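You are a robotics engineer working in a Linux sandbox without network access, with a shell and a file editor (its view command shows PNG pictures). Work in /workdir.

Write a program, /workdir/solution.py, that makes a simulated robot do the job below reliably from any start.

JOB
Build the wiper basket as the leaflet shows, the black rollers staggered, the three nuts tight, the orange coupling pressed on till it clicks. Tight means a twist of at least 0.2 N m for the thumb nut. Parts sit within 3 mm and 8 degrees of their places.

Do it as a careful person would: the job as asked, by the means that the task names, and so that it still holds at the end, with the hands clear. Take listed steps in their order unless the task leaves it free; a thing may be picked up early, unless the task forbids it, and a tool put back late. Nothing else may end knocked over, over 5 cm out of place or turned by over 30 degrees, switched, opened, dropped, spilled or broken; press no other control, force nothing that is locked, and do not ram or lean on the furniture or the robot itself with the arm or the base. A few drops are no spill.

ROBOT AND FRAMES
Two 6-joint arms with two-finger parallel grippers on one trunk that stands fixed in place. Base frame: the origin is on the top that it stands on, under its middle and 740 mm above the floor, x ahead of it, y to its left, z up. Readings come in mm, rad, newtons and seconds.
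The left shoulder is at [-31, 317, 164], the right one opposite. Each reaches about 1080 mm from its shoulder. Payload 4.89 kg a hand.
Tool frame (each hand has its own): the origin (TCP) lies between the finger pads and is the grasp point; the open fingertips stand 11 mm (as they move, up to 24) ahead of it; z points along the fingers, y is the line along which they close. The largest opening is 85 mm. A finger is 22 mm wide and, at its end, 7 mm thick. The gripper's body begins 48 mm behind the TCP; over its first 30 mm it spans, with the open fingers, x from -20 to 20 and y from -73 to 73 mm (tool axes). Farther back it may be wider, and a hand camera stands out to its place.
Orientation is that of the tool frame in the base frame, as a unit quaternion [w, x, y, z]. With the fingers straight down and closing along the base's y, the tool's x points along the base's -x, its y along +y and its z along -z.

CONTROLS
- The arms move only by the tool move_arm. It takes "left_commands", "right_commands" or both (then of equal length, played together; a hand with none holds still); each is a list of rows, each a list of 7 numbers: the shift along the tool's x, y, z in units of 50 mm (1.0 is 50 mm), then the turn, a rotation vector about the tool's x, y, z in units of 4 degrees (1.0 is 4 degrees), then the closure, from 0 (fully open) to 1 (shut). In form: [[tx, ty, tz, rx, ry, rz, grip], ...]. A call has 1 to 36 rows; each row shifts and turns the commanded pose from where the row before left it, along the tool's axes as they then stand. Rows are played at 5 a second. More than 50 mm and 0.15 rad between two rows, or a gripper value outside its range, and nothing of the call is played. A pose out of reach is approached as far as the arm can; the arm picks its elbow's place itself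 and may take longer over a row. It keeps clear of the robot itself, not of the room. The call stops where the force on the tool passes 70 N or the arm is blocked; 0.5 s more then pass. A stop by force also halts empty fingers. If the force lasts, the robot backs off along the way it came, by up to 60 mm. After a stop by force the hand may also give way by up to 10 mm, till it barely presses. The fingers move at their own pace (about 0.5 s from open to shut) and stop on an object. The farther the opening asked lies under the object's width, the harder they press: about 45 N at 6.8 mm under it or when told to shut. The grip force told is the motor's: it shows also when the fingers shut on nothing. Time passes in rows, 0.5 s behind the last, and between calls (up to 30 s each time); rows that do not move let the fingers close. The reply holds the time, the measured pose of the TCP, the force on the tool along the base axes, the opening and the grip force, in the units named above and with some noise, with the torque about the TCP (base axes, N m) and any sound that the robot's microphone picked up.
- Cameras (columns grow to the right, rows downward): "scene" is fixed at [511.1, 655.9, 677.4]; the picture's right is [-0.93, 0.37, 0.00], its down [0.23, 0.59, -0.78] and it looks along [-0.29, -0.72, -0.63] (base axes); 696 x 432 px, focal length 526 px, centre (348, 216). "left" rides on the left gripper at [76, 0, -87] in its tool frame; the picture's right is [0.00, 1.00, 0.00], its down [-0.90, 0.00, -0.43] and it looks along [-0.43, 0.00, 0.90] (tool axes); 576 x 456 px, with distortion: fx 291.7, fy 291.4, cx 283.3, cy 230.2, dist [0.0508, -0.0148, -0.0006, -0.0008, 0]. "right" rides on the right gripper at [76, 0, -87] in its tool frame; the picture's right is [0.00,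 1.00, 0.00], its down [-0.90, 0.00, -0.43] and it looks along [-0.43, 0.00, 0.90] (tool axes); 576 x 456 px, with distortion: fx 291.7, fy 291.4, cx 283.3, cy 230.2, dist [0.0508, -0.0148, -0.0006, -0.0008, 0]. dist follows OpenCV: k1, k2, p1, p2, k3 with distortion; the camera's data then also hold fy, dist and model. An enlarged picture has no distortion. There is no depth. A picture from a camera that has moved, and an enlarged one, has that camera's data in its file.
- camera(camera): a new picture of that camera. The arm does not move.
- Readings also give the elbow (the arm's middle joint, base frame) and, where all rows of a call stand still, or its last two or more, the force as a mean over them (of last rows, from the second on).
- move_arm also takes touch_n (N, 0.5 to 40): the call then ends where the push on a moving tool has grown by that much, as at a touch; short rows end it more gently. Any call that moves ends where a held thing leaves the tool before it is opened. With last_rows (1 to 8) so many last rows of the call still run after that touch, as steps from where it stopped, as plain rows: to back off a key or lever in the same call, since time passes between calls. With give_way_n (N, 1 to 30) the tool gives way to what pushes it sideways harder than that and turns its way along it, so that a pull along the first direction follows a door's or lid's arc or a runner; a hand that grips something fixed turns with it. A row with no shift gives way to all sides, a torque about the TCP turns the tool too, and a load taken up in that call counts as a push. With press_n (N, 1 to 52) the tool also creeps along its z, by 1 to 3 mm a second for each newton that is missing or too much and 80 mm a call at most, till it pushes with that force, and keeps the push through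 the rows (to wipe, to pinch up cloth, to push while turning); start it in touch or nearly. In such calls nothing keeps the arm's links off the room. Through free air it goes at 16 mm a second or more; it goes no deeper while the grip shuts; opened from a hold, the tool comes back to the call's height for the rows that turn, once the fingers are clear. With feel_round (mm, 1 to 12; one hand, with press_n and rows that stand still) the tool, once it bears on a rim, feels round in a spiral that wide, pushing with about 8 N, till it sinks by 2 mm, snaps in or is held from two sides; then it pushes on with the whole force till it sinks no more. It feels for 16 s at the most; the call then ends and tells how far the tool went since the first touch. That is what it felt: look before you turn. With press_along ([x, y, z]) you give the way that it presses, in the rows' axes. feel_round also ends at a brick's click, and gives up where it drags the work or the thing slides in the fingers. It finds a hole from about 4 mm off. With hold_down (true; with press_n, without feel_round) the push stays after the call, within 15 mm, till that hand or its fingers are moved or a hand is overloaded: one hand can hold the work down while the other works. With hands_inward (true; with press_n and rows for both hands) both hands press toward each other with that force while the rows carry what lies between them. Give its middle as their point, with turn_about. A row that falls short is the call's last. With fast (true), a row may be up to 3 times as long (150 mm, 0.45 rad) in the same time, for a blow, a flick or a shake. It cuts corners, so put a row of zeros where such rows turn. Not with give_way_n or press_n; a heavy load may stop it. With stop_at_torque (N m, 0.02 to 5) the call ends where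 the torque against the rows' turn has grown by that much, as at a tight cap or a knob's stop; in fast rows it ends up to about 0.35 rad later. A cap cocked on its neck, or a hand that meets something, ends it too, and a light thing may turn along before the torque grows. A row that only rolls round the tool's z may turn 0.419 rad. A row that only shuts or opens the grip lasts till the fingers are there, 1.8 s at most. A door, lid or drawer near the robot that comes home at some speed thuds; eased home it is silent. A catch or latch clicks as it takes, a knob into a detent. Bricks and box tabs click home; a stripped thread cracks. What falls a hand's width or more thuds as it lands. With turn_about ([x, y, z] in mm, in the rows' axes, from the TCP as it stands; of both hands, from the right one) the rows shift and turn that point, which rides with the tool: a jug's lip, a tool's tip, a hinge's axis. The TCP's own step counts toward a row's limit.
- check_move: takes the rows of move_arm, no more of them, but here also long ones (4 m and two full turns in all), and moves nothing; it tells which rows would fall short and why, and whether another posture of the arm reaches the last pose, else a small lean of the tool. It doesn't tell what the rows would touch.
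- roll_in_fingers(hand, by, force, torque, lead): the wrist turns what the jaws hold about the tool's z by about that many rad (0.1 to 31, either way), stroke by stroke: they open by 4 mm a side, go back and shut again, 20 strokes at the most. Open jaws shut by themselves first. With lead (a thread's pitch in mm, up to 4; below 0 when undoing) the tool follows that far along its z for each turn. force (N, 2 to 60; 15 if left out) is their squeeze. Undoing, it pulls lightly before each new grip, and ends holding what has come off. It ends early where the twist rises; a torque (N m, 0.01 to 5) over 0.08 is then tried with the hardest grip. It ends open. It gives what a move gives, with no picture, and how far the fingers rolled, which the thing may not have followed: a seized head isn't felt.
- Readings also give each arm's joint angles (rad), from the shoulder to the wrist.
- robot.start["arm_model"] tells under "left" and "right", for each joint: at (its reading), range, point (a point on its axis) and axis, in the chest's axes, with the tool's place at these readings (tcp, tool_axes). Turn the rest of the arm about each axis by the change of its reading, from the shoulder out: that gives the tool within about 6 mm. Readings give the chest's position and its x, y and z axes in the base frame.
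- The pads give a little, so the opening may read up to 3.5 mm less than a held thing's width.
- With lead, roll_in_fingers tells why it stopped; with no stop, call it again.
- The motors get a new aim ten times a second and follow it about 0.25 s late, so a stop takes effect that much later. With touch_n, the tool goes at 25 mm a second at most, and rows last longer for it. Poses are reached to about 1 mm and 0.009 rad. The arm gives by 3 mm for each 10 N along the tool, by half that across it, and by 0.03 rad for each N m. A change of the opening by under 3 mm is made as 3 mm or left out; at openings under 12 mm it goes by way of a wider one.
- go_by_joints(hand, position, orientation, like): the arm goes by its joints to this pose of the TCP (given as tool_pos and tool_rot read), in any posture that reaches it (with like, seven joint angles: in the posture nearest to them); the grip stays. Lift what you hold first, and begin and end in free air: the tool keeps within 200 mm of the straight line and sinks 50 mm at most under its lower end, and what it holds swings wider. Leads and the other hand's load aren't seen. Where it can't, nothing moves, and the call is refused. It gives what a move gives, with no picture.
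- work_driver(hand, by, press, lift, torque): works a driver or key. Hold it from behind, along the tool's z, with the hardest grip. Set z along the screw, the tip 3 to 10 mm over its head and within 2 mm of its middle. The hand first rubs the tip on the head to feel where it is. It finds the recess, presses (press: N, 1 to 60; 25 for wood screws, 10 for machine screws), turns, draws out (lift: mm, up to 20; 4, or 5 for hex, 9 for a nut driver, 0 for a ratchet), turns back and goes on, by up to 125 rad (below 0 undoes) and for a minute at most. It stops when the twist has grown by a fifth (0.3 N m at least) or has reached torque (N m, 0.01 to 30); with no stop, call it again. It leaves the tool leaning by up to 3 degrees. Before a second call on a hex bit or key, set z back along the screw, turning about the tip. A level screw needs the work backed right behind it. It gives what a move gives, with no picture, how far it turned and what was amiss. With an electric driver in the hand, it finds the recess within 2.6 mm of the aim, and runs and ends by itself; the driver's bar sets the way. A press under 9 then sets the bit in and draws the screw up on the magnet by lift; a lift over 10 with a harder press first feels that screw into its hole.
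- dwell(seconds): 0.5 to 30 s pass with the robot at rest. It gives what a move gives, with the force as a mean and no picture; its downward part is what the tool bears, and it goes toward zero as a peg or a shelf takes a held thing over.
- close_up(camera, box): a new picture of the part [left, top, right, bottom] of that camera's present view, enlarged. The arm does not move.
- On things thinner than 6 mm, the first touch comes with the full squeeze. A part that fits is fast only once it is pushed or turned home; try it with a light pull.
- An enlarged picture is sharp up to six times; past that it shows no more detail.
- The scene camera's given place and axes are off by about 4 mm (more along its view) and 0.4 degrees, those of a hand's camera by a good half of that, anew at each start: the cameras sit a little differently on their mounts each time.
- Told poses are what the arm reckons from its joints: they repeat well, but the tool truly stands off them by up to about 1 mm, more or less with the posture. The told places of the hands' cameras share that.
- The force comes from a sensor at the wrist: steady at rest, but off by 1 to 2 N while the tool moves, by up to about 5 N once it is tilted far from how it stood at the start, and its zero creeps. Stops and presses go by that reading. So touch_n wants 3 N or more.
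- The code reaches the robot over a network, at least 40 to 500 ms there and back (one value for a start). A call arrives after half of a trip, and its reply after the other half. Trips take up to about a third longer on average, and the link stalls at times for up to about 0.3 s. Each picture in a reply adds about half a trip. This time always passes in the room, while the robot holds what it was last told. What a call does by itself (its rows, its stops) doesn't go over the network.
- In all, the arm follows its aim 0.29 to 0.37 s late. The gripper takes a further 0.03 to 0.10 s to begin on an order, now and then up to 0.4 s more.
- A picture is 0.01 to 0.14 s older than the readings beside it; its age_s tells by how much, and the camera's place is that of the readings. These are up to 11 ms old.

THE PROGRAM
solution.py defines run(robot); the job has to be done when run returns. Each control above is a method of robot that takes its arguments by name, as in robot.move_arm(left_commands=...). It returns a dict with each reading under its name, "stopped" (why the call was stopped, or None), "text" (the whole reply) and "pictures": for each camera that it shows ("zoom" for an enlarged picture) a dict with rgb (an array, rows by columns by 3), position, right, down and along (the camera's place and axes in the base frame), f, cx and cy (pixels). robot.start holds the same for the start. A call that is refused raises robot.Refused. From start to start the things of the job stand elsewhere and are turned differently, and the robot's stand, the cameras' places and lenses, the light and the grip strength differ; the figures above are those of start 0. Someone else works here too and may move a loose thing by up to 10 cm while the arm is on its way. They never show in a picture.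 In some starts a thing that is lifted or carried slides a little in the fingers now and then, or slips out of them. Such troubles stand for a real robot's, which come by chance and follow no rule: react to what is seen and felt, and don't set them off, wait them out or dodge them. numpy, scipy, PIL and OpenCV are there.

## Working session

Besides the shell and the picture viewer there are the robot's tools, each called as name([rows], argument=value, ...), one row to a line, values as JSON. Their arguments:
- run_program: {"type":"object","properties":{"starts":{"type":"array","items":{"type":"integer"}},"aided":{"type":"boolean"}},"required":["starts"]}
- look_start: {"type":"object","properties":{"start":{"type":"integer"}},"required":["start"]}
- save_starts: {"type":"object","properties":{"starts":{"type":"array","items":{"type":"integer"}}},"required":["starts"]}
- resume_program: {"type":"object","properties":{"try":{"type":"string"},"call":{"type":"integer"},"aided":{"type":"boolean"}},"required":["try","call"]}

Start 0 reads:
clock: 0.0
left_tool_pos: [385.2, -47.5, 299.2]
left_tool_rot: [0.0, 0.001, 1.0, -0.001]
left_contact_force: [0.0, 0.0, 0.0]
left_wrist_torque: [0.0, 0.0, 0.0]
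left_finger_gap: 85.1
left_gripper_force: 0.1
left_joint angles: [0.724, 0.15, 0.0, 1.531, 1.681, 1.569, 0.724]
left_elbow: [103.0, 372.0, 583.9]
right_tool_pos: [507.0, -546.7, 306.0]
right_tool_rot: [0.001, 0.0, 1.0, -0.001]
right_contact_force: [0.0, 0.0, 0.0]
right_wrist_torque: [0.0, 0.0, 0.0]
right_finger_gap: 85.1
right_gripper_force: 0.0
right_joint angles: [-0.569, -0.108, 0.0, 1.777, 1.672, 1.571, -0.569]
right_elbow: [25.1, -389.9, 587.0]
chest position: [0.1, 0.1, 164.1]
chest axes: [[1.0, -0.0002, 0.0], [0.0002, 1.0, 0.0], [0.0, 0.0, 1.0]]
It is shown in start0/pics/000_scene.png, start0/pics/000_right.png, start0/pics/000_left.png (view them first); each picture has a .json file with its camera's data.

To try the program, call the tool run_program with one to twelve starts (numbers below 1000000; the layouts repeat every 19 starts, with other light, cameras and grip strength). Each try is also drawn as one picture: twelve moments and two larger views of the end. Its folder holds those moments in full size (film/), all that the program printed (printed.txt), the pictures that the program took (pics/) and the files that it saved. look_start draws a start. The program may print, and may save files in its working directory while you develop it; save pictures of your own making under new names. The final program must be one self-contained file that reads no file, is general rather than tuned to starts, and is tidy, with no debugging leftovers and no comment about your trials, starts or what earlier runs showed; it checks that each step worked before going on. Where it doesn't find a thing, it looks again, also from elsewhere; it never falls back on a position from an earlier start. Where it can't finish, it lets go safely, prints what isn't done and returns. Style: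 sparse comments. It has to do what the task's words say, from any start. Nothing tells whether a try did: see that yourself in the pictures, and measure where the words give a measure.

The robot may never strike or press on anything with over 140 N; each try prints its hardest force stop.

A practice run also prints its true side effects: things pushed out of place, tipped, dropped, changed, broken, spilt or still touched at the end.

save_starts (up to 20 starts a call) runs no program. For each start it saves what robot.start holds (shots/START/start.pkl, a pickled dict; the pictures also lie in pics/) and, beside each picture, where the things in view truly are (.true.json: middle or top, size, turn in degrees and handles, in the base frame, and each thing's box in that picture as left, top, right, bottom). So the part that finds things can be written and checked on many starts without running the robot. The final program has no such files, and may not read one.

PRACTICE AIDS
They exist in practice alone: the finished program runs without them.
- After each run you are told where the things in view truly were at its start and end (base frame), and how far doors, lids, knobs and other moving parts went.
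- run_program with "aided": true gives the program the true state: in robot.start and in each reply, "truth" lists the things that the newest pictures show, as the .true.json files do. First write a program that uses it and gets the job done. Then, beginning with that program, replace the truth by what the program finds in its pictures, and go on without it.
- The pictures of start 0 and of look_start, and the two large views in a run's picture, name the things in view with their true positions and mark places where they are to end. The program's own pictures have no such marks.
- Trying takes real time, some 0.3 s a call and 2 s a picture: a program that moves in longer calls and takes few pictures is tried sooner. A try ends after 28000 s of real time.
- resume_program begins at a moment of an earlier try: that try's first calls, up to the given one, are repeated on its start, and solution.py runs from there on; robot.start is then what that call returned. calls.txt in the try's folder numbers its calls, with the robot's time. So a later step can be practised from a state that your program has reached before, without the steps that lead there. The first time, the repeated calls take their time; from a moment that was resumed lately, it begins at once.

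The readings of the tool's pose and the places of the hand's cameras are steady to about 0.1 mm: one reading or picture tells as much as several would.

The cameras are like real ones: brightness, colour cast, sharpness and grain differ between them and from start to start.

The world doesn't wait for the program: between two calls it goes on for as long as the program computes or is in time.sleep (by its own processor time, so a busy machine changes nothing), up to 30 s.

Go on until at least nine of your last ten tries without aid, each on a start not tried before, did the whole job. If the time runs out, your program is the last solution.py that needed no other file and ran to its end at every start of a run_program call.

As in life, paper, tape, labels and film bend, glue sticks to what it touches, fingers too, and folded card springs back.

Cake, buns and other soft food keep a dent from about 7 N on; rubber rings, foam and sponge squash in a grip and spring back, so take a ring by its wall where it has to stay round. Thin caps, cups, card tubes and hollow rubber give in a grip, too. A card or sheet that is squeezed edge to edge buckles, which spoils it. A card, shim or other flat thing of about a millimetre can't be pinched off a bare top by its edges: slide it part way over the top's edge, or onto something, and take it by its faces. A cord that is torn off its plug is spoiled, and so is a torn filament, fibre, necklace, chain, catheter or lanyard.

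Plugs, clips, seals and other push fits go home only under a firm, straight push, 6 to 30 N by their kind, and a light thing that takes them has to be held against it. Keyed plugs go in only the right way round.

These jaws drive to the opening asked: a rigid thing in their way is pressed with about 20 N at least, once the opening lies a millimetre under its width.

```bash
cd /workdir; ls -laR . | head -50; for f in start0/pics/*.json; do echo $f; cat $f; echo; done; nproc; free -g; python3 -V
```

```text
.:
total 16
drwxr-xr-x  4 agent agent 4096 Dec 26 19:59 .
drwxr-xr-x 22 root  root  4096 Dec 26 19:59 ..
drwxr-xr-x  2 agent agent 4096 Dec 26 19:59 pics
drwxr-xr-x  3 agent agent 4096 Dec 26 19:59 start0

./pics:
total 8
drwxr-xr-x 2 agent agent 4096 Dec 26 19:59 .
drwxr-xr-x 4 agent agent 4096 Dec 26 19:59 ..

./start0:
total 12
drwxr-xr-x 3 agent agent 4096 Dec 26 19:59 .
drwxr-xr-x 4 agent agent 4096 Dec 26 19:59 ..
drwxr-xr-x 2 agent agent 4096 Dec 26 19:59 pics

./start0/pics:
total 1080
drwxr-xr-x 2 agent agent   4096 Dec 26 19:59 .
drwxr-xr-x 3 agent agent   4096 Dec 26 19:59 ..
-rw-r--r-- 1 agent agent    273 Jan  1  1970 000_left.json
-rw-r--r-- 1 agent agent 314701 Jan  1  1970 000_left.png
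-rw-r--r-- 1 agent agent    271 Jan  1  1970 000_right.json
-rw-r--r-- 1 agent agent 265317 Jan  1  1970 000_right.png
-rw-r--r-- 1 agent agent    193 Jan  1  1970 000_scene.json
-rw-r--r-- 1 agent agent 503784 Jan  1  1970 000_scene.png
start0/pics/000_left.json
{"position": [310.1, -48.0, 385.4], "right": [0.0005, 1.0, -0.0012], "down": [0.9031, 0.0001, 0.4294], "along": [0.4294, -0.0013, -0.9031], "f": 291.7, "cx": 283.3, "cy": 230.2, "fy": 291.4, "dist": [0.0508, -0.0148, -0.0006, -0.0008, 0], "model": "radial", "age_s": 0.106}
start0/pics/000_right.json
{"position": [430.5, -546.0, 392.8], "right": [-0.001, 1.0, -0.0015], "down": [0.902, 0.0015, 0.4316], "along": [0.4316, -0.001, -0.902], "f": 291.7, "cx": 283.3, "cy": 230.2, "fy": 291.4, "dist": [0.0508, -0.0148, -0.0006, -0.0008, 0], "model": "radial", "age_s": 0.083}
start0/pics/000_scene.json
{"position": [511.1, 655.9, 677.4], "right": [-0.928, 0.3727, 0.0], "down": [0.235, 0.5851, -0.7762], "along": [-0.2893, -0.7203, -0.6305], "f": 526.3, "cx": 348.0, "cy": 216.0, "age_s": 0.105}
2
               total        used        free      shared  buff/cache   available
Mem:               3           0           3           0           0           3
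Swap:              0           0           0
Python 3.13.15
```

View /workdir/start0/pics/000_scene.png

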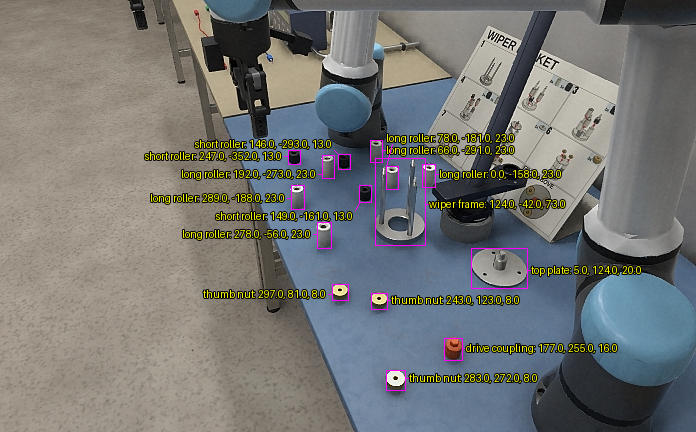

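View /workdir/start0/pics/000_right.png

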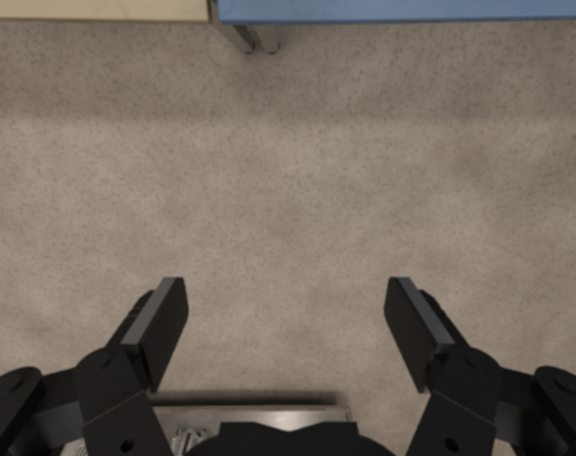

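View /workdir/start0/pics/000_left.png

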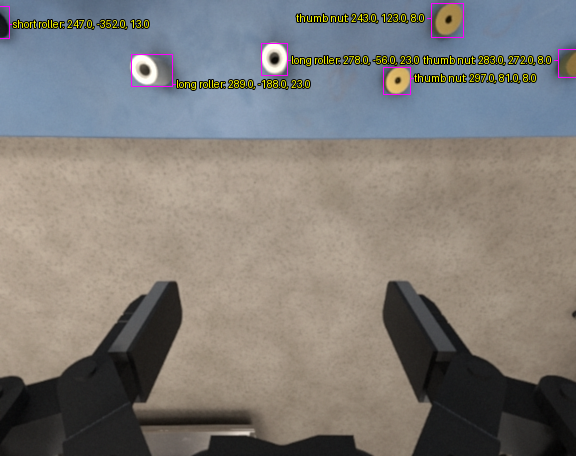

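save_starts(starts=[0,1,2,3,4,5,6,7,8,9,10,11,12,13,14,15,16,17,18])

```text
shots/0: start.pkl, pics/000_scene.true.json, pics/000_right.true.json, pics/000_left.true.json
shots/1: start.pkl, pics/000_scene.true.json, pics/000_right.true.json, pics/000_left.true.json
shots/2: start.pkl, pics/000_scene.true.json, pics/000_right.true.json, pics/000_left.true.json
shots/3: start.pkl, pics/000_scene.true.json, pics/000_right.true.json, pics/000_left.true.json
shots/4: start.pkl, pics/000_scene.true.json, pics/000_right.true.json, pics/000_left.true.json
shots/5: start.pkl, pics/000_scene.true.json, pics/000_right.true.json, pics/000_left.true.json
shots/6: start.pkl, pics/000_scene.true.json, pics/000_right.true.json, pics/000_left.true.json
shots/7: start.pkl, pics/000_scene.true.json, pics/000_right.true.json, pics/000_left.true.json
shots/8: start.pkl, pics/000_scene.true.json, pics/000_right.true.json, pics/000_left.true.json
shots/9: start.pkl, pics/000_scene.true.json, pics/000_right.true.json, pics/000_left.true.json
shots/10: start.pkl, pics/000_scene.true.json, pics/000_right.true.json, pics/000_left.true.json
shots/11: start.pkl, pics/000_scene.true.json, pics/000_right.true.json, pics/000_left.true.json
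shots/12: start.pkl, pics/000_scene.true.json, pics/000_right.true.json, pics/000_left.true.json
shots/13: start.pkl, pics/000_scene.true.json, pics/000_right.true.json, pics/000_left.true.json
shots/14: start.pkl, pics/000_scene.true.json, pics/000_right.true.json, pics/000_left.true.json
shots/15: start.pkl, pics/000_scene.true.json, pics/000_right.true.json, pics/000_left.true.json
shots/16: start.pkl, pics/000_scene.true.json, pics/000_right.true.json, pics/000_left.true.json
shots/17: start.pkl, pics/000_scene.true.json, pics/000_right.true.json, pics/000_left.true.json
shots/18: start.pkl, pics/000_scene.true.json, pics/000_right.true.json, pics/000_left.true.json
```

look_start(start=1)

```text
clock: 0.0
left_tool_pos: [377.9, 479.8, 358.4]
left_tool_rot: [0.0, 0.0, 1.0, 0.0]
left_contact_force: [0.0, 0.0, 0.0]
left_wrist_torque: [0.0, 0.0, 0.0]
left_finger_gap: 85.1
left_gripper_force: 0.1
left_joint angles: [-0.613, -0.471, 0.0, 1.894, 1.422, 1.571, -0.613]
left_elbow: [-93.9, 302.9, 542.9]
right_tool_pos: [386.8, 33.1, 353.5]
right_tool_rot: [0.0, -0.001, 1.0, 0.001]
right_contact_force: [0.0, 0.0, 0.0]
right_wrist_torque: [0.0, 0.0, 0.0]
right_finger_gap: 85.1
right_gripper_force: 0.0
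right_joint angles: [0.703, 0.119, 0.0, 1.429, 1.548, 1.569, 0.702]
right_elbow: [94.1, -382.1, 586.1]
chest position: [-0.0, -0.1, 163.9]
chest axes: [[1.0, 0.0, 0.0], [0.0, 1.0, 0.0], [0.0, 0.0, 1.0]]
pictures: runs/002_start1/pics/000_scene.png, runs/002_start1/pics/000_right.png, runs/002_start1/pics/000_left.png
```

```bash
cd /workdir; cat shots/0/pics/000_scene.true.json; echo; python3 -c "
import pickle
d=pickle.load(open('shots/0/start.pkl','rb'))
for k,v in d.items():
    if k=='pictures':
        for c,p in v.items(): print(c,{a:(b.shape if hasattr(b,'shape') else b) for a,b in p.items()})
    else: print(k,':',v)
"; pip list 2>/dev/null
```

```text
{"time_s": 0.0, "things": [{"name": "wiper frame", "centre": [124.0, -42.0, 73.0], "size": [98.0, 98.0, 146.0], "yaw": 66.0, "tilt": 0, "foot_top_z": [0.0, 146.0], "box": [375, 158, 425, 245]}, {"name": "short roller", "centre": [247.0, -352.0, 13.0], "size": [26.0, 25.0, 25.0], "yaw": 102.0, "tilt": 0, "foot_top_z": [0.0, 25.0], "box": [288, 150, 300, 164]}, {"name": "long roller", "centre": [66.0, -291.0, 23.0], "size": [26.0, 25.0, 45.0], "yaw": 90.0, "tilt": 0, "foot_top_z": [0.0, 45.0], "box": [370, 140, 382, 162]}, {"name": "long roller", "centre": [0.0, -158.0, 23.0], "size": [26.0, 25.0, 45.0], "yaw": 65.0, "tilt": 0, "foot_top_z": [0.0, 45.0], "box": [422, 164, 435, 187]}, {"name": "long roller", "centre": [78.0, -181.0, 23.0], "size": [26.0, 25.0, 45.0], "yaw": 58.0, "tilt": 0, "foot_top_z": [0.0, 45.0], "box": [386, 166, 398, 189]}, {"name": "short roller", "centre": [146.0, -293.0, 13.0], "size": [26.0, 25.0, 25.0], "yaw": 119.0, "tilt": 0, "foot_top_z": [0.0, 25.0], "box": [338, 154, 350, 169]}, {"name": "long roller", "centre": [289.0, -188.0, 23.0], "size": [26.0, 25.0, 45.0], "yaw": 75.0, "tilt":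 0, "foot_top_z": [0.0, 45.0], "box": [291, 185, 304, 209]}, {"name": "long roller", "centre": [192.0, -273.0, 23.0], "size": [26.0, 25.0, 45.0], "yaw": 101.0, "tilt": 0, "foot_top_z": [0.0, 45.0], "box": [322, 155, 334, 178]}, {"name": "long roller", "centre": [278.0, -56.0, 23.0], "size": [26.0, 25.0, 45.0], "yaw": 101.0, "tilt": 0, "foot_top_z": [0.0, 45.0], "box": [317, 222, 331, 248]}, {"name": "short roller", "centre": [149.0, -161.0, 13.0], "size": [26.0, 25.0, 25.0], "yaw": 125.0, "tilt": 0, "foot_top_z": [0.0, 25.0], "box": [359, 185, 371, 202]}, {"name": "top plate", "centre": [5.0, 124.0, 20.0], "size": [97.0, 98.0, 40.0], "yaw": 102.0, "tilt": 0, "foot_top_z": [0.0, 40.0], "box": [471, 248, 527, 288]}, {"name": "thumb nut", "centre": [243.0, 123.0, 8.0], "size": [27.0, 27.0, 16.0], "yaw": 105.0, "tilt": 0, "foot_top_z": [0.0, 16.0], "box": [371, 293, 387, 309]}, {"name": "thumb nut", "centre": [297.0, 81.0, 8.0], "size": [27.0, 27.0, 16.0], "yaw": 75.0, "tilt": 0, "foot_top_z": [0.0, 16.0], "box": [332, 284, 348, 300]}, {"name": "thumb nut", "centre": [283.0, 272.0, 8.0], "size": [27.0, 27.0, 16.0], "yaw": 92.0, "tilt": 0, "foot_top_z": [0.0, 16.0], "box": [386, 370, 405, 390]}, {"name": "drive coupling", "centre": [177.0, 255.0, 16.0], "size": [25.0, 25.0, 31.0], "yaw": 76.0, "tilt": 0, "foot_top_z": [0.0, 31.0], "box": [444, 338, 462, 360]}]}
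stopped : None
text : clock: 0.0
left_tool_pos: [385.2, -47.5, 299.2]
left_tool_rot: [0.0, 0.001, 1.0, -0.001]
left_contact_force: [0.0, 0.0, 0.0]
left_wrist_torque: [0.0, 0.0, 0.0]
left_finger_gap: 85.1
left_gripper_force: 0.1
left_joint angles: [0.724, 0.15, 0.0, 1.531, 1.681, 1.569, 0.724]
left_elbow: [103.0, 372.0, 583.9]
right_tool_pos: [507.0, -546.7, 306.0]
right_tool_rot: [0.001, 0.0, 1.0, -0.001]
right_contact_force: [0.0, 0.0, 0.0]
right_wrist_torque: [0.0, 0.0, 0.0]
right_finger_gap: 85.1
right_gripper_force: 0.0
right_joint angles: [-0.569, -0.108, 0.0, 1.777, 1.672, 1.571, -0.569]
right_elbow: [25.1, -389.9, 587.0]
chest position: [0.1, 0.1, 164.1]
chest axes: [[1.0, -0.0002, 0.0], [0.0002, 1.0, 0.0], [0.0, 0.0, 1.0]]
clock : 0.0
left_tool_pos : [385.2, -47.5, 299.2]
left_tool_rot : [0.0, 0.001, 1.0, -0.001]
left_contact_force : [0.0, 0.0, 0.0]
left_wrist_torque : [0.0, 0.0, 0.0]
left_finger_gap : 85.1
left_gripper_force : 0.1
left_joint angles : [0.724, 0.15, 0.0, 1.531, 1.681, 1.569, 0.724]
left_elbow : [103.0, 372.0, 583.9]
right_tool_pos : [507.0, -546.7, 306.0]
right_tool_rot : [0.001, 0.0, 1.0, -0.001]
right_contact_force : [0.0, 0.0, 0.0]
right_wrist_torque : [0.0, 0.0, 0.0]
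right_finger_gap : 85.1
right_gripper_force : 0.0
right_joint angles : [-0.569, -0.108, 0.0, 1.777, 1.672, 1.571, -0.569]
right_elbow : [25.1, -389.9, 587.0]
chest position : [0.1, 0.1, 164.1]
chest axes : [[1.0, -0.0002, 0.0], [0.0002, 1.0, 0.0], [0.0, 0.0, 1.0]]
scene {'position': (3,), 'right': (3,), 'down': (3,), 'along': (3,), 'f': 526.3, 'cx': 348.0, 'cy': 216.0, 'age_s': 0.105, 'rgb': (432, 696, 3)}
right {'position': (3,), 'right': (3,), 'down': (3,), 'along': (3,), 'f': 291.7, 'cx': 283.3, 'cy': 230.2, 'fy': 291.4, 'dist': (5,), 'model': 'radial', 'age_s': 0.083, 'rgb': (456, 576, 3)}
left {'position': (3,), 'right': (3,), 'down': (3,), 'along': (3,), 'f': 291.7, 'cx': 283.3, 'cy': 230.2, 'fy': 291.4, 'dist': (5,), 'model': 'radial', 'age_s': 0.106, 'rgb': (456, 576, 3)}
arm_model : {'left': {'at': [0.72484, 0.15045, 0.0, 1.52978, 1.68075, 1.56923, 0.72379], 'range': [[-2.96706, 2.96706], [-1.65806, 1.95477], [0.0, 0.0], [0.03491, 2.86234], [-1.15192, 4.76475], [-2.96706, 2.96706], [-3.05433, 3.05433]], 'point': [[60.0, 420.0, 0.0], [-31.5, 316.7, 0.0], [-31.5, 316.7, 0.0], [103.1, 372.5, 420.2], [394.8, 114.2, 377.4], [310.6, 19.1, 377.4], [385.4, -47.3, 277.4]], 'axis': [[0.0, 0.0, -1.0], [0.663, 0.7486, 0.0], [0.0, 0.0, 0.0], [0.663, 0.7486, 0.0], [-0.663, -0.7486, 0.0], [0.7486, -0.663, 0.0004], [0.0007, 0.0014, 1.0]], 'slides': [False, False, False, False, False, False, False], 'tcp': [385.3, -47.5, 135.4], 'tool_axes': [[-1.0, 0.001, 0.0007], [0.001, 1.0, -0.0014], [-0.0007, -0.0014, -1.0]]}, 'right': {'at': [-0.56828, -0.10734, 0.0, 1.77727, 1.6722, 1.57115, -0.56898], 'range': [[-2.96706, 2.96706], [-1.65806, 1.95477], [0.0, 0.0], [0.03491, 2.86234], [-1.15192, 4.76475], [-2.96706, 2.96706], [-3.05433, 3.05433]], 'point': [[60.0, -420.0, 0.0], [134.3, -303.7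, 0.0], [134.3, -303.7, 0.0], [25.4, -389.6, 422.6], [354.1, -599.5, 383.8], [422.5, -492.5, 383.8], [506.9, -546.5, 284.0]], 'axis': [[0.0, 0.0, 1.0], [0.5382, 0.8428, 0.0], [0.0, 0.0, 0.0], [0.5382, 0.8428, 0.0], [-0.5382, -0.8428, 0.0], [-0.8428, 0.5382, -0.0024], [0.0018, -0.0015, -1.0]], 'slides': [False, False, False, False, False, False, False], 'tcp': [507.2, -546.7, 142.0], 'tool_axes': [[-1.0, -0.0007, -0.0018], [-0.0007, 1.0, -0.0015], [0.0018, -0.0015, -1.0]]}}
```

View /workdir/runs/002_start1/pics/000_scene.png

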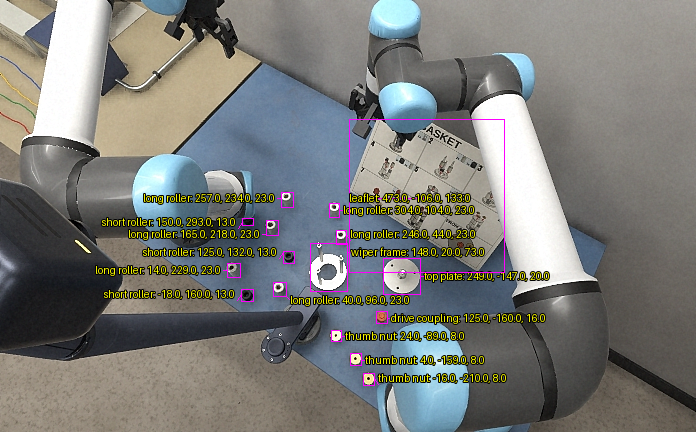

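```bash
cd /workdir; mkdir -p view; cat > mont.py <<'E'
import pickle,json,numpy as np,cv2
from PIL import Image
for g in range(0,19,4):
    ims=[]
    for s in range(g,g+4):
        if s<19:
            d=pickle.load(open(f'shots/{s}/start.pkl','rb'))
            im=d['pictures']['scene']['rgb'].copy()
            cv2.putText(im,str(s),(10,30),0,1,(255,0,0),2)
            im=cv2.resize(im,(696,432))
        else: im=np.zeros((432,696,3),np.uint8)
        ims.append(im)
    Image.fromarray(np.vstack([np.hstack(ims[:2]),np.hstack(ims[2:])])).save(f'view/m{g}.png')
for s in range(19):
    d=pickle.load(open(f'shots/{s}/start.pkl','rb'))
    p=d['pictures']['scene']
    print(s,'cam',p['position'],p['along'],p['f'],p['rgb'].shape,'L',d['left_tool_pos'],'R',d['right_tool_pos'],d['chest position'], d['arm_model']['left']['point'][0],d['arm_model']['right']['point'][0])
    T={}
    for c in ['scene','left','right']:
        for t in json.load(open(f'shots/{s}/pics/000_{c}.true.json'))['things']:
            T[(t['name'],tuple(t['centre']))]=t
    print('   ',' | '.join(f"{k[0][:7]} {int(k[1][0])},{int(k[1][1])}"+(f" y{int(t['yaw'])} {t['size']}" if k[0] in('leaflet','wiper frame','top plate') else '') for k,t in sorted(T.items())))
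E
python3 mont.py
```

```text
0 cam [511.1 655.9 677.4] [-0.2893 -0.7203 -0.6305] 526.3 (432, 696, 3) L [385.2, -47.5, 299.2] R [507.0, -546.7, 306.0] [0.1, 0.1, 164.1] [60.0, 420.0, 0.0] [60.0, -420.0, 0.0]
    drive c 177,255 | long ro 0,-158 | long ro 66,-291 | long ro 78,-181 | long ro 192,-273 | long ro 278,-56 | long ro 289,-188 | short r 146,-293 | short r 149,-161 | short r 247,-352 | thumb n 243,123 | thumb n 283,272 | thumb n 297,81 | top pla 5,124 y102 [97.0, 98.0, 40.0] | wiper f 124,-42 y66 [98.0, 98.0, 146.0]
1 cam [ -88.7 -187.3 1078. ] [ 0.3375  0.2212 -0.9149] 415.3 (432, 696, 3) L [377.9, 479.8, 358.4] R [386.8, 33.1, 353.5] [-0.0, -0.1, 163.9] [60.0, 420.0, 0.0] [60.0, -420.0, 0.0]
    drive c 125,-160 | leaflet 473,-106 y-92 [420.0, 193.0, 265.0] | long ro 14,229 | long ro 40,96 | long ro 165,218 | long ro 246,44 | long ro 257,234 | long ro 304,104 | short r -18,160 | short r 125,132 | short r 150,293 | thumb n -16,-210 | thumb n 4,-159 | thumb n 24,-89 | top pla 249,-147 y-75 [97.0, 98.0, 40.0] | wiper f 148,20 y-88 [98.0, 98.0, 146.0]
2 cam [ -95.3    8.3 1047.2] [ 0.354   0.0638 -0.9331] 557.0 (432, 696, 3) L [440.6, 433.6, 283.7] R [558.3, -56.2, 273.2] [-0.1, -0.1, 164.1] [60.0, 420.0, 0.0] [60.0, -420.0, 0.0]
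    drive c 237,-309 | leaflet 452,27 y-90 [420.0, 193.0, 265.0] | long ro 15,161 | long ro 152,179 | long ro 216,171 | long ro 295,171 | long ro 314,300 | short r 39,268 | short r 96,53 | thumb n 66,-288 | thumb n 100,-44 | thumb n 125,-174 | top pla 212,-176 y-86 [97.0, 98.0, 40.0] | wiper f 208,20 y-108 [98.0, 98.0, 146.0]
3 cam [ 513.9 -445.5  906.9] [-0.3624  0.4883 -0.7939] 593.5 (432, 696, 3) L [531.2, 180.4, 361.1] R [554.0, -279.5, 273.1] [-0.2, -0.1, 164.1] [60.0, 420.0, 0.0] [60.0, -420.0, 0.0]
    drive c -26,313 | long ro 60,-159 | long ro 106,-234 | long ro 106,-54 | long ro 132,-114 | long ro 273,59 | short r 155,-198 | short r 221,-167 | thumb n 249,240 | thumb n 274,150 | thumb n 303,286 | top pla 82,257 y76 [97.0, 98.0, 40.0] | wiper f 132,94 y119 [98.0, 98.0, 146.0]
4 cam [ 383.6  -71.4 1123.3] [-0.1433  0.0295 -0.9892] 454.4 (432, 696, 3) L [559.2, 42.7, 340.2] R [521.2, -425.9, 329.5] [-0.0, -0.1, 164.2] [60.0, 420.0, 0.0] [60.0, -420.0, 0.0]
    drive c 160,338 | long ro 54,-194 | long ro 97,-86 | long ro 106,-161 | long ro 131,-234 | long ro 169,-153 | long ro 175,-299 | short r 272,-251 | short r 301,-170 | short r 327,-89 | thumb n 220,245 | thumb n 304,117 | thumb n 325,220 | top pla 80,205 y62 [97.0, 98.0, 40.0] | wiper f 139,19 y69 [98.0, 98.0, 146.0]
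5 cam [ -85.8 -177.9 1059.8] [ 0.3257  0.3194 -0.8899] 436.8 (432, 696, 3) L [419.2, 486.4, 334.8] R [474.2, 19.1, 268.2] [0.1, -0.1, 163.9] [60.0, 420.0, 0.0] [60.0, -420.0, 0.0]
    leaflet 481,37 y-80 [420.0, 193.0, 265.0] | long ro 14,115 | long ro 181,289 | long ro 186,223 | long ro 214,158 | long ro 248,326 | long ro 270,261 | short r 2,288 | short r 73,125 | short r 93,219 | thumb n 13,-80 | thumb n 74,-169 | top pla 238,-103 y-115 [97.0, 98.0, 40.0] | wiper f 198,41 y-91 [98.0, 98.0, 146.0]
6 cam [ -86.3   86.9 1091.2] [ 2.876e-01  5.000e-04 -9.578e-01] 426.0 (432, 696, 3) L [528.5, 379.3, 326.7] R [466.6, -88.3, 361.2] [0.1, -0.2, 163.9] [60.0, 420.0, 0.0] [60.0, -420.0, 0.0]
    drive c 182,-267 | leaflet 436,-70 y-91 [420.0, 193.0, 265.0] | long ro 98,73 | long ro 139,219 | long ro 189,87 | long ro 226,132 | long ro 261,193 | long ro 268,294 | short r -12,124 | short r 112,155 | short r 161,170 | thumb n 10,-194 | thumb n 76,-257 | thumb n 100,-43 | top pla 231,-156 y-103 [97.0, 98.0, 40.0] | wiper f 217,-1 y-93 [98.0, 98.0, 146.0]
7 cam [-110.9  -25.5 1082. ] [ 0.3974  0.0789 -0.9142] 515.7 (432, 696, 3) L [551.1, 370.1, 287.3] R [466.1, -92.4, 352.0] [0.0, 0.1, 164.2] [60.0, 420.0, 0.0] [60.0, -420.0, 0.0]
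    drive c 239,-270 | leaflet 496,-36 y-87 [420.0, 193.0, 265.0] | long ro 139,120 | long ro 199,146 | long ro 217,239 | long ro 219,285 | long ro 221,94 | long ro 331,87 | short r -12,228 | short r 78,167 | short r 142,205 | thumb n 49,-248 | thumb n 137,-331 | thumb n 166,-222 | top pla 304,-170 y-114 [97.0, 98.0, 40.0] | wiper f 131,-16 y-54 [98.0, 98.0, 146.0]
8 cam [-104.2 -140.3 1142.1] [ 0.3979  0.1907 -0.8974] 400.5 (432, 696, 3) L [567.6, 562.4, 363.0] R [388.1, 4.3, 362.1] [0.1, -0.0, 164.0] [60.0, 420.0, 0.0] [60.0, -420.0, 0.0]
    drive c 143,-281 | leaflet 459,-95 y-78 [420.0, 193.0, 265.0] | long ro 67,59 | long ro 88,122 | long ro 131,281 | long ro 138,103 | long ro 211,262 | long ro 262,189 | short r 187,197 | short r 197,109 | thumb n 39,-212 | thumb n 75,-125 | thumb n 116,-211 | top pla 227,-147 y-54 [97.0, 98.0, 40.0] | wiper f 208,19 y-85 [98.0, 98.0, 146.0]
9 cam [-95.3  -8.  844.4] [ 0.4698 -0.0579 -0.8809] 323.6 (432, 696, 3) L [405.3, 465.0, 322.1] R [474.5, -11.8, 288.4] [-0.0, -0.1, 164.0] [60.0, 420.0, 0.0] [60.0, -420.0, 0.0]
    drive c 270,-139 | leaflet 482,49 y-84 [420.0, 193.0, 265.0] | long ro 71,125 | long ro 105,287 | long ro 238,82 | long ro 252,135 | long ro 270,242 | long ro 310,133 | short r 102,231 | short r 181,137 | thumb n -4,-242 | thumb n 45,-146 | thumb n 123,-129 | top pla 279,-28 y-94 [97.0, 98.0, 40.0] | wiper f 151,7 y-85 [98.0, 98.0, 146.0]
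10 cam [ 594.2 -261.6 1094.7] [-0.3253  0.2192 -0.9199] 505.4 (432, 696, 3) L [573.1, 168.6, 292.1] R [619.6, -400.9, 347.4] [0.0, 0.0, 164.2] [60.0, 420.0, 0.0] [60.0, -420.0, 0.0]
    drive c 218,361 | long ro 64,-158 | long ro 113,-181 | long ro 124,-125 | long ro 287,16 | long ro 336,-88 | long ro 340,-152 | short r 209,-293 | short r 219,-211 | short r 289,-162 | thumb n 230,225 | thumb n 262,103 | thumb n 342,206 | top pla 83,182 y57 [97.0, 98.0, 40.0] | wiper f 164,-7 y70 [98.0, 98.0, 146.0]
11 cam [ 469.8  197.8 1114.7] [-0.3003 -0.2174 -0.9288] 593.5 (432, 696, 3) L [555.6, 76.9, 357.7] R [591.8, -496.6, 271.8] [0.0, 0.1, 164.1] [60.0, 420.0, 0.0] [60.0, -420.0, 0.0]
    drive c 50,288 | long ro -30,-287 | long ro 1,-171 | long ro 86,-113 | long ro 91,-166 | long ro 94,-228 | long ro 292,-128 | short r 163,-340 | short r 207,-41 | short r 256,-214 | thumb n 155,124 | thumb n 203,303 | thumb n 248,190 | top pla 59,141 y75 [97.0, 98.0, 40.0] | wiper f 112,10 y91 [98.0, 98.0, 146.0]
12 cam [-122.3 -153.  1077.3] [ 0.3707  0.2939 -0.881 ] 454.3 (432, 696, 3) L [498.4, 479.1, 315.0] R [387.3, 27.6, 333.2] [-0.2, -0.1, 163.9] [60.0, 420.0, 0.0] [60.0, -420.0, 0.0]
    drive c 271,-259 | leaflet 454,12 y-83 [420.0, 193.0, 265.0] | long ro 35,85 | long ro 182,243 | long ro 191,149 | long ro 234,204 | long ro 258,336 | long ro 297,108 | short r 8,171 | short r 60,289 | short r 129,237 | thumb n 77,-148 | thumb n 89,-47 | top pla 248,-165 y-94 [97.0, 98.0, 40.0] | wiper f 194,29 y-123 [98.0, 98.0, 146.0]
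13 cam [610.5 560.5 685.5] [-0.4115 -0.6569 -0.6318] 534.0 (432, 696, 3) L [388.0, -22.0, 343.9] R [396.3, -499.5, 308.8] [-0.2, 0.1, 164.0] [60.0, 420.0, 0.0] [60.0, -420.0, 0.0]
    drive c 190,297 | long ro -17,-236 | long ro -12,-85 | long ro 70,-126 | long ro 94,-221 | long ro 160,-188 | long ro 170,-327 | short r 283,-115 | short r 292,-314 | short r 294,-254 | thumb n 163,201 | thumb n 230,87 | thumb n 262,229 | top pla 63,163 y72 [97.0, 98.0, 40.0] | wiper f 127,-25 y77 [98.0, 98.0, 146.0]
14 cam [-238.  -257.8 1003.7] [ 0.3357  0.3675 -0.8673] 593.5 (432, 696, 3) L [302.3, 775.9, 347.7] R [388.0, 17.6, 347.1] [-0.1, 0.1, 164.1] [60.0, 420.0, 0.0] [60.0, -420.0, 0.0]
    drive c 297,-210 | leaflet 476,96 y-94 [420.0, 193.0, 265.0] | long ro 86,49 | long ro 116,248 | long ro 186,140 | long ro 188,315 | long ro 192,262 | long ro 273,297 | short r -25,206 | short r 109,197 | thumb n 54,-168 | thumb n 80,-118 | thumb n 134,-61 | top pla 260,-105 y-99 [97.0, 98.0, 40.0] | wiper f 222,41 y-116 [98.0, 98.0, 146.0]
15 cam [-333.7 -468.6 1313. ] [ 0.3806  0.4632 -0.8004] 551.9 (432, 696, 3) L [534.7, 605.1, 317.9] R [474.5, 0.9, 297.2] [0.0, -0.0, 164.0] [60.0, 420.0, 0.0] [60.0, -420.0, 0.0]
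    drive c 148,-276 | leaflet 457,124 y-85 [420.0, 193.0, 265.0] | long ro 141,255 | long ro 165,308 | long ro 224,282 | long ro 301,271 | long ro 310,82 | short r -10,260 | short r 79,224 | thumb n 38,-91 | thumb n 43,-157 | thumb n 98,-123 | wiper f 206,-10 y-81 [98.0, 98.0, 146.0]
16 cam [-106.8   -1.   834.8] [ 0.324 -0.006 -0.946] 332.5 (432, 696, 3) L [503.3, 522.4, 320.0] R [559.2, -45.5, 291.8] [0.1, -0.0, 164.1] [60.0, 420.0, 0.0] [60.0, -420.0, 0.0]
    drive c 245,-341 | leaflet 506,36 y-87 [420.0, 193.0, 265.0] | long ro 9,96 | long ro 123,234 | long ro 207,107 | long ro 292,177 | long ro 306,107 | long ro 344,171 | short r 57,242 | short r 110,150 | short r 162,148 | thumb n 79,-124 | thumb n 131,-189 | thumb n 192,-195 | top pla 311,-166 y-86 [97.0, 98.0, 40.0] | wiper f 142,-9 y-126 [98.0, 98.0, 146.0]
17 cam [-398.1 -336.2  880.1] [ 0.4668  0.4435 -0.7651] 569.5 (432, 696, 3) L [370.2, 550.0, 364.7] R [385.3, 51.0, 337.4] [-0.0, 0.0, 163.9] [60.0, 420.0, 0.0] [60.0, -420.0, 0.0]
    drive c 244,-241 | leaflet 436,71 y-91 [420.0, 193.0, 265.0] | long ro 9,127 | long ro 182,180 | long ro 204,235 | long ro 249,312 | long ro 251,111 | long ro 265,229 | short r -12,180 | short r 67,185 | short r 194,333 | thumb n 5,-194 | thumb n 100,-136 | top pla 210,-131 y-111 [97.0, 98.0, 40.0] | wiper f 143,37 y-65 [98.0, 98.0, 146.0]
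18 cam [ -575.4 -1152.3  1117.4] [ 0.4237  0.6931 -0.5832] 593.5 (432, 696, 3) L [459.3, 322.3, 313.6] R [554.1, -82.8, 351.8] [0.0, 0.2, 164.1] [60.0, 420.0, 0.0] [60.0, -420.0, 0.0]
    drive c 236,-317 | leaflet 489,-95 y-90 [420.0, 193.0, 265.0] | long ro 133,228 | long ro 190,217 | long ro 240,106 | long ro 251,185 | long ro 280,274 | long ro 332,41 | short r -20,171 | short r 3,240 | thumb n 5,-129 | top pla 300,-188 y-94 [97.0, 98.0, 40.0] | wiper f 144,-2 y-82 [98.0, 98.0, 146.0]
```

View /workdir/view/m0.png

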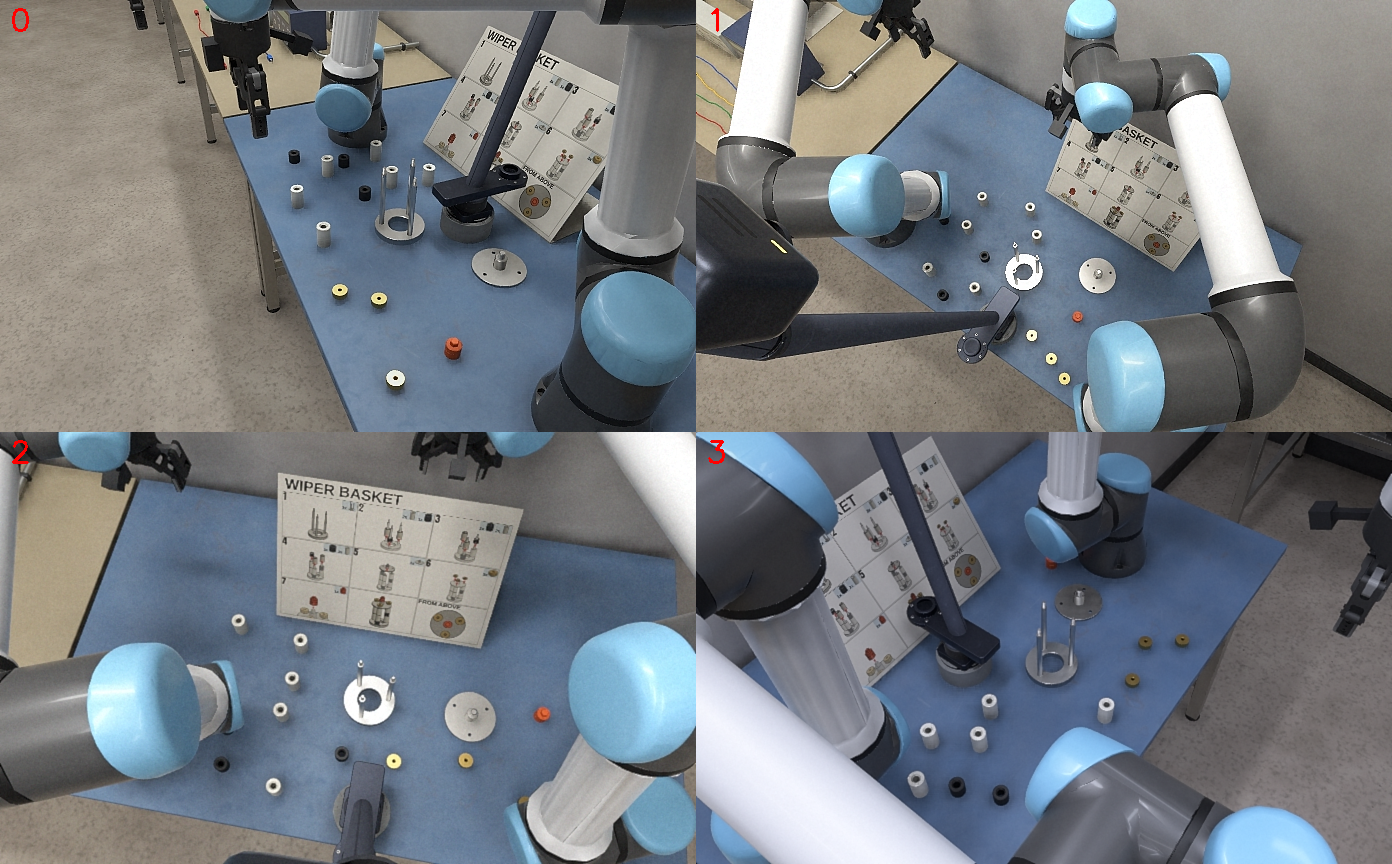

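View /workdir/view/m4.png

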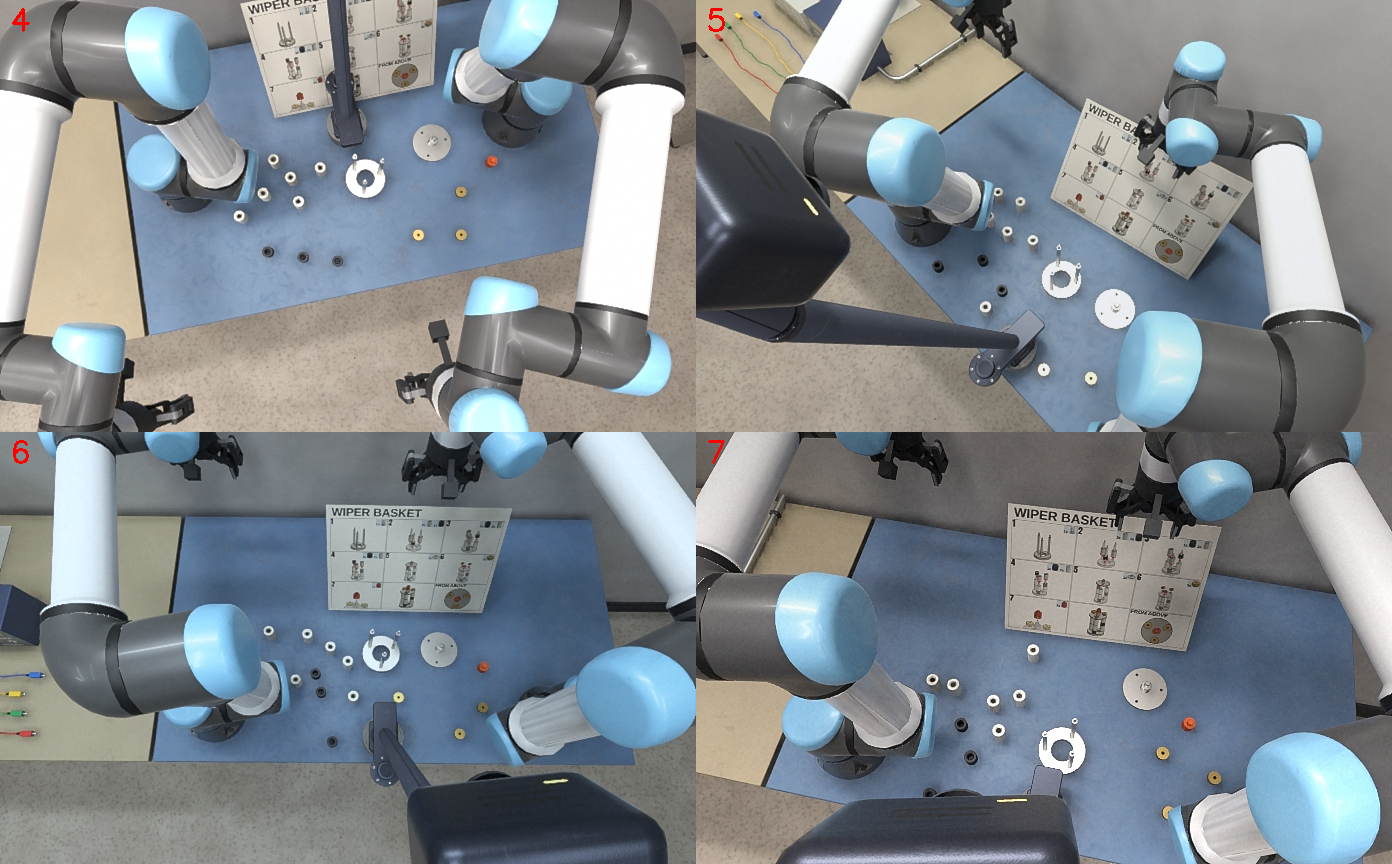

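View /workdir/view/m8.png

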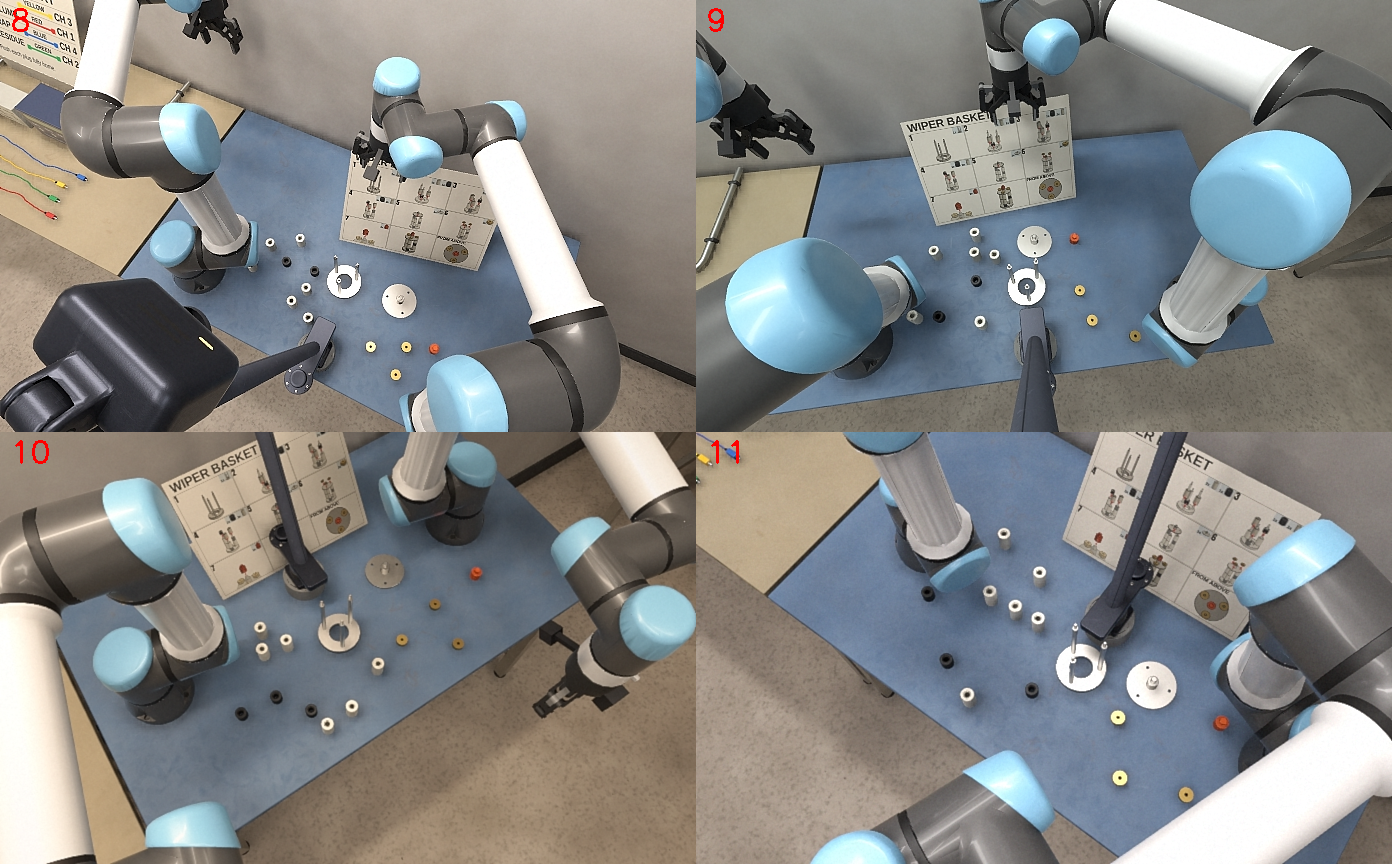

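View /workdir/view/m12.png

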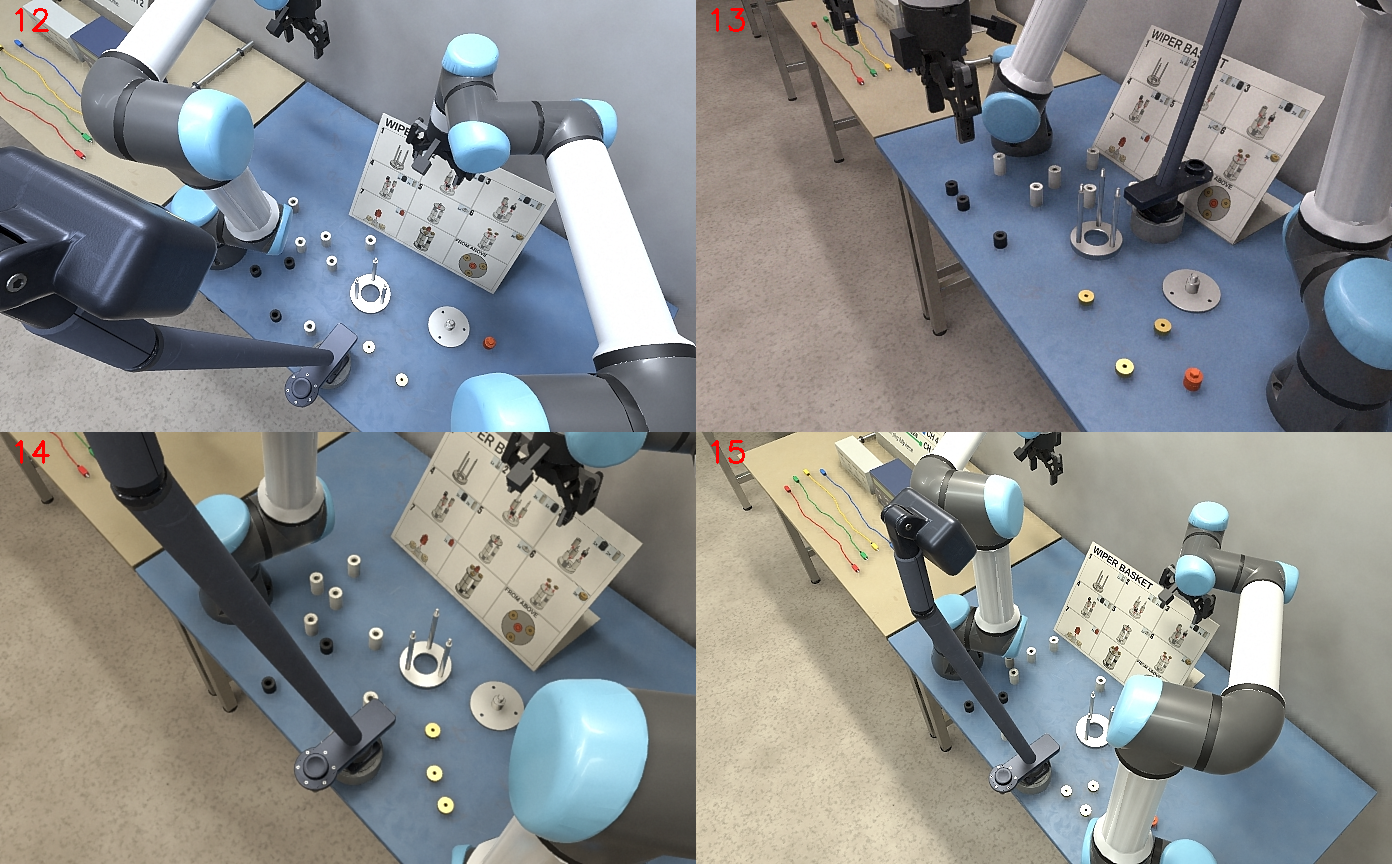

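View /workdir/view/m16.png

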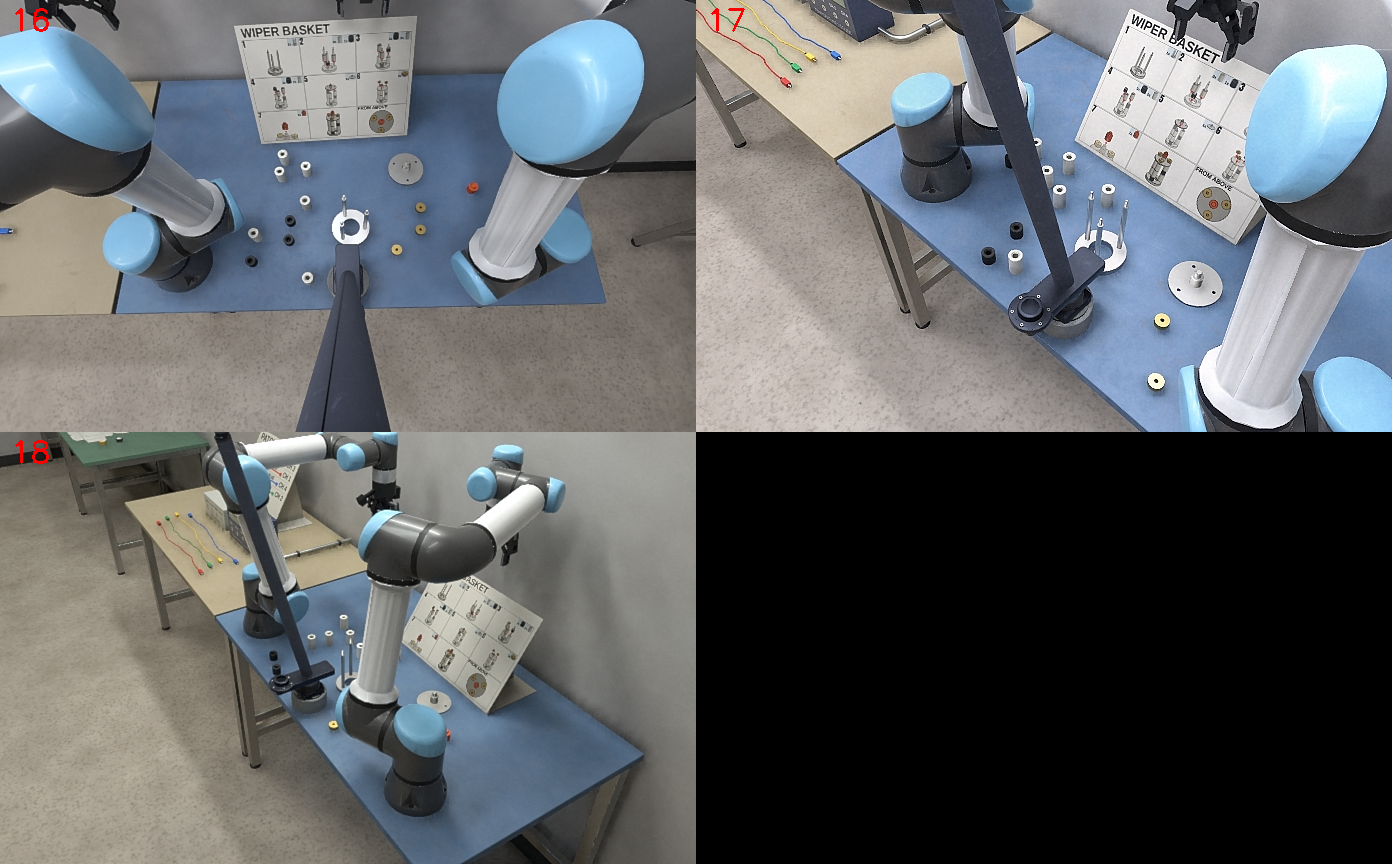

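```bash
cd /workdir; cat > solution.py <<'E'
import numpy as np
from PIL import Image
def run(robot):
    print([a for a in dir(robot) if not a.startswith('_')])
    boxes=[[270,35,530,220],[275,50,365,110],[345,55,440,125],[425,65,525,135],[275,100,365,160],[345,110,435,170],[415,120,510,185],[270,140,360,200],[340,150,430,210],[405,160,500,220],[330,215,420,300],[430,245,570,320]]
    for b in boxes:
        r=robot.close_up(camera='scene',box=b)
        print(r['text'])
        print({k:(v.shape if hasattr(v,'shape') and v.ndim>1 else v) for k,v in r['pictures']['zoom'].items()})
E
```

```text
(no output)
```

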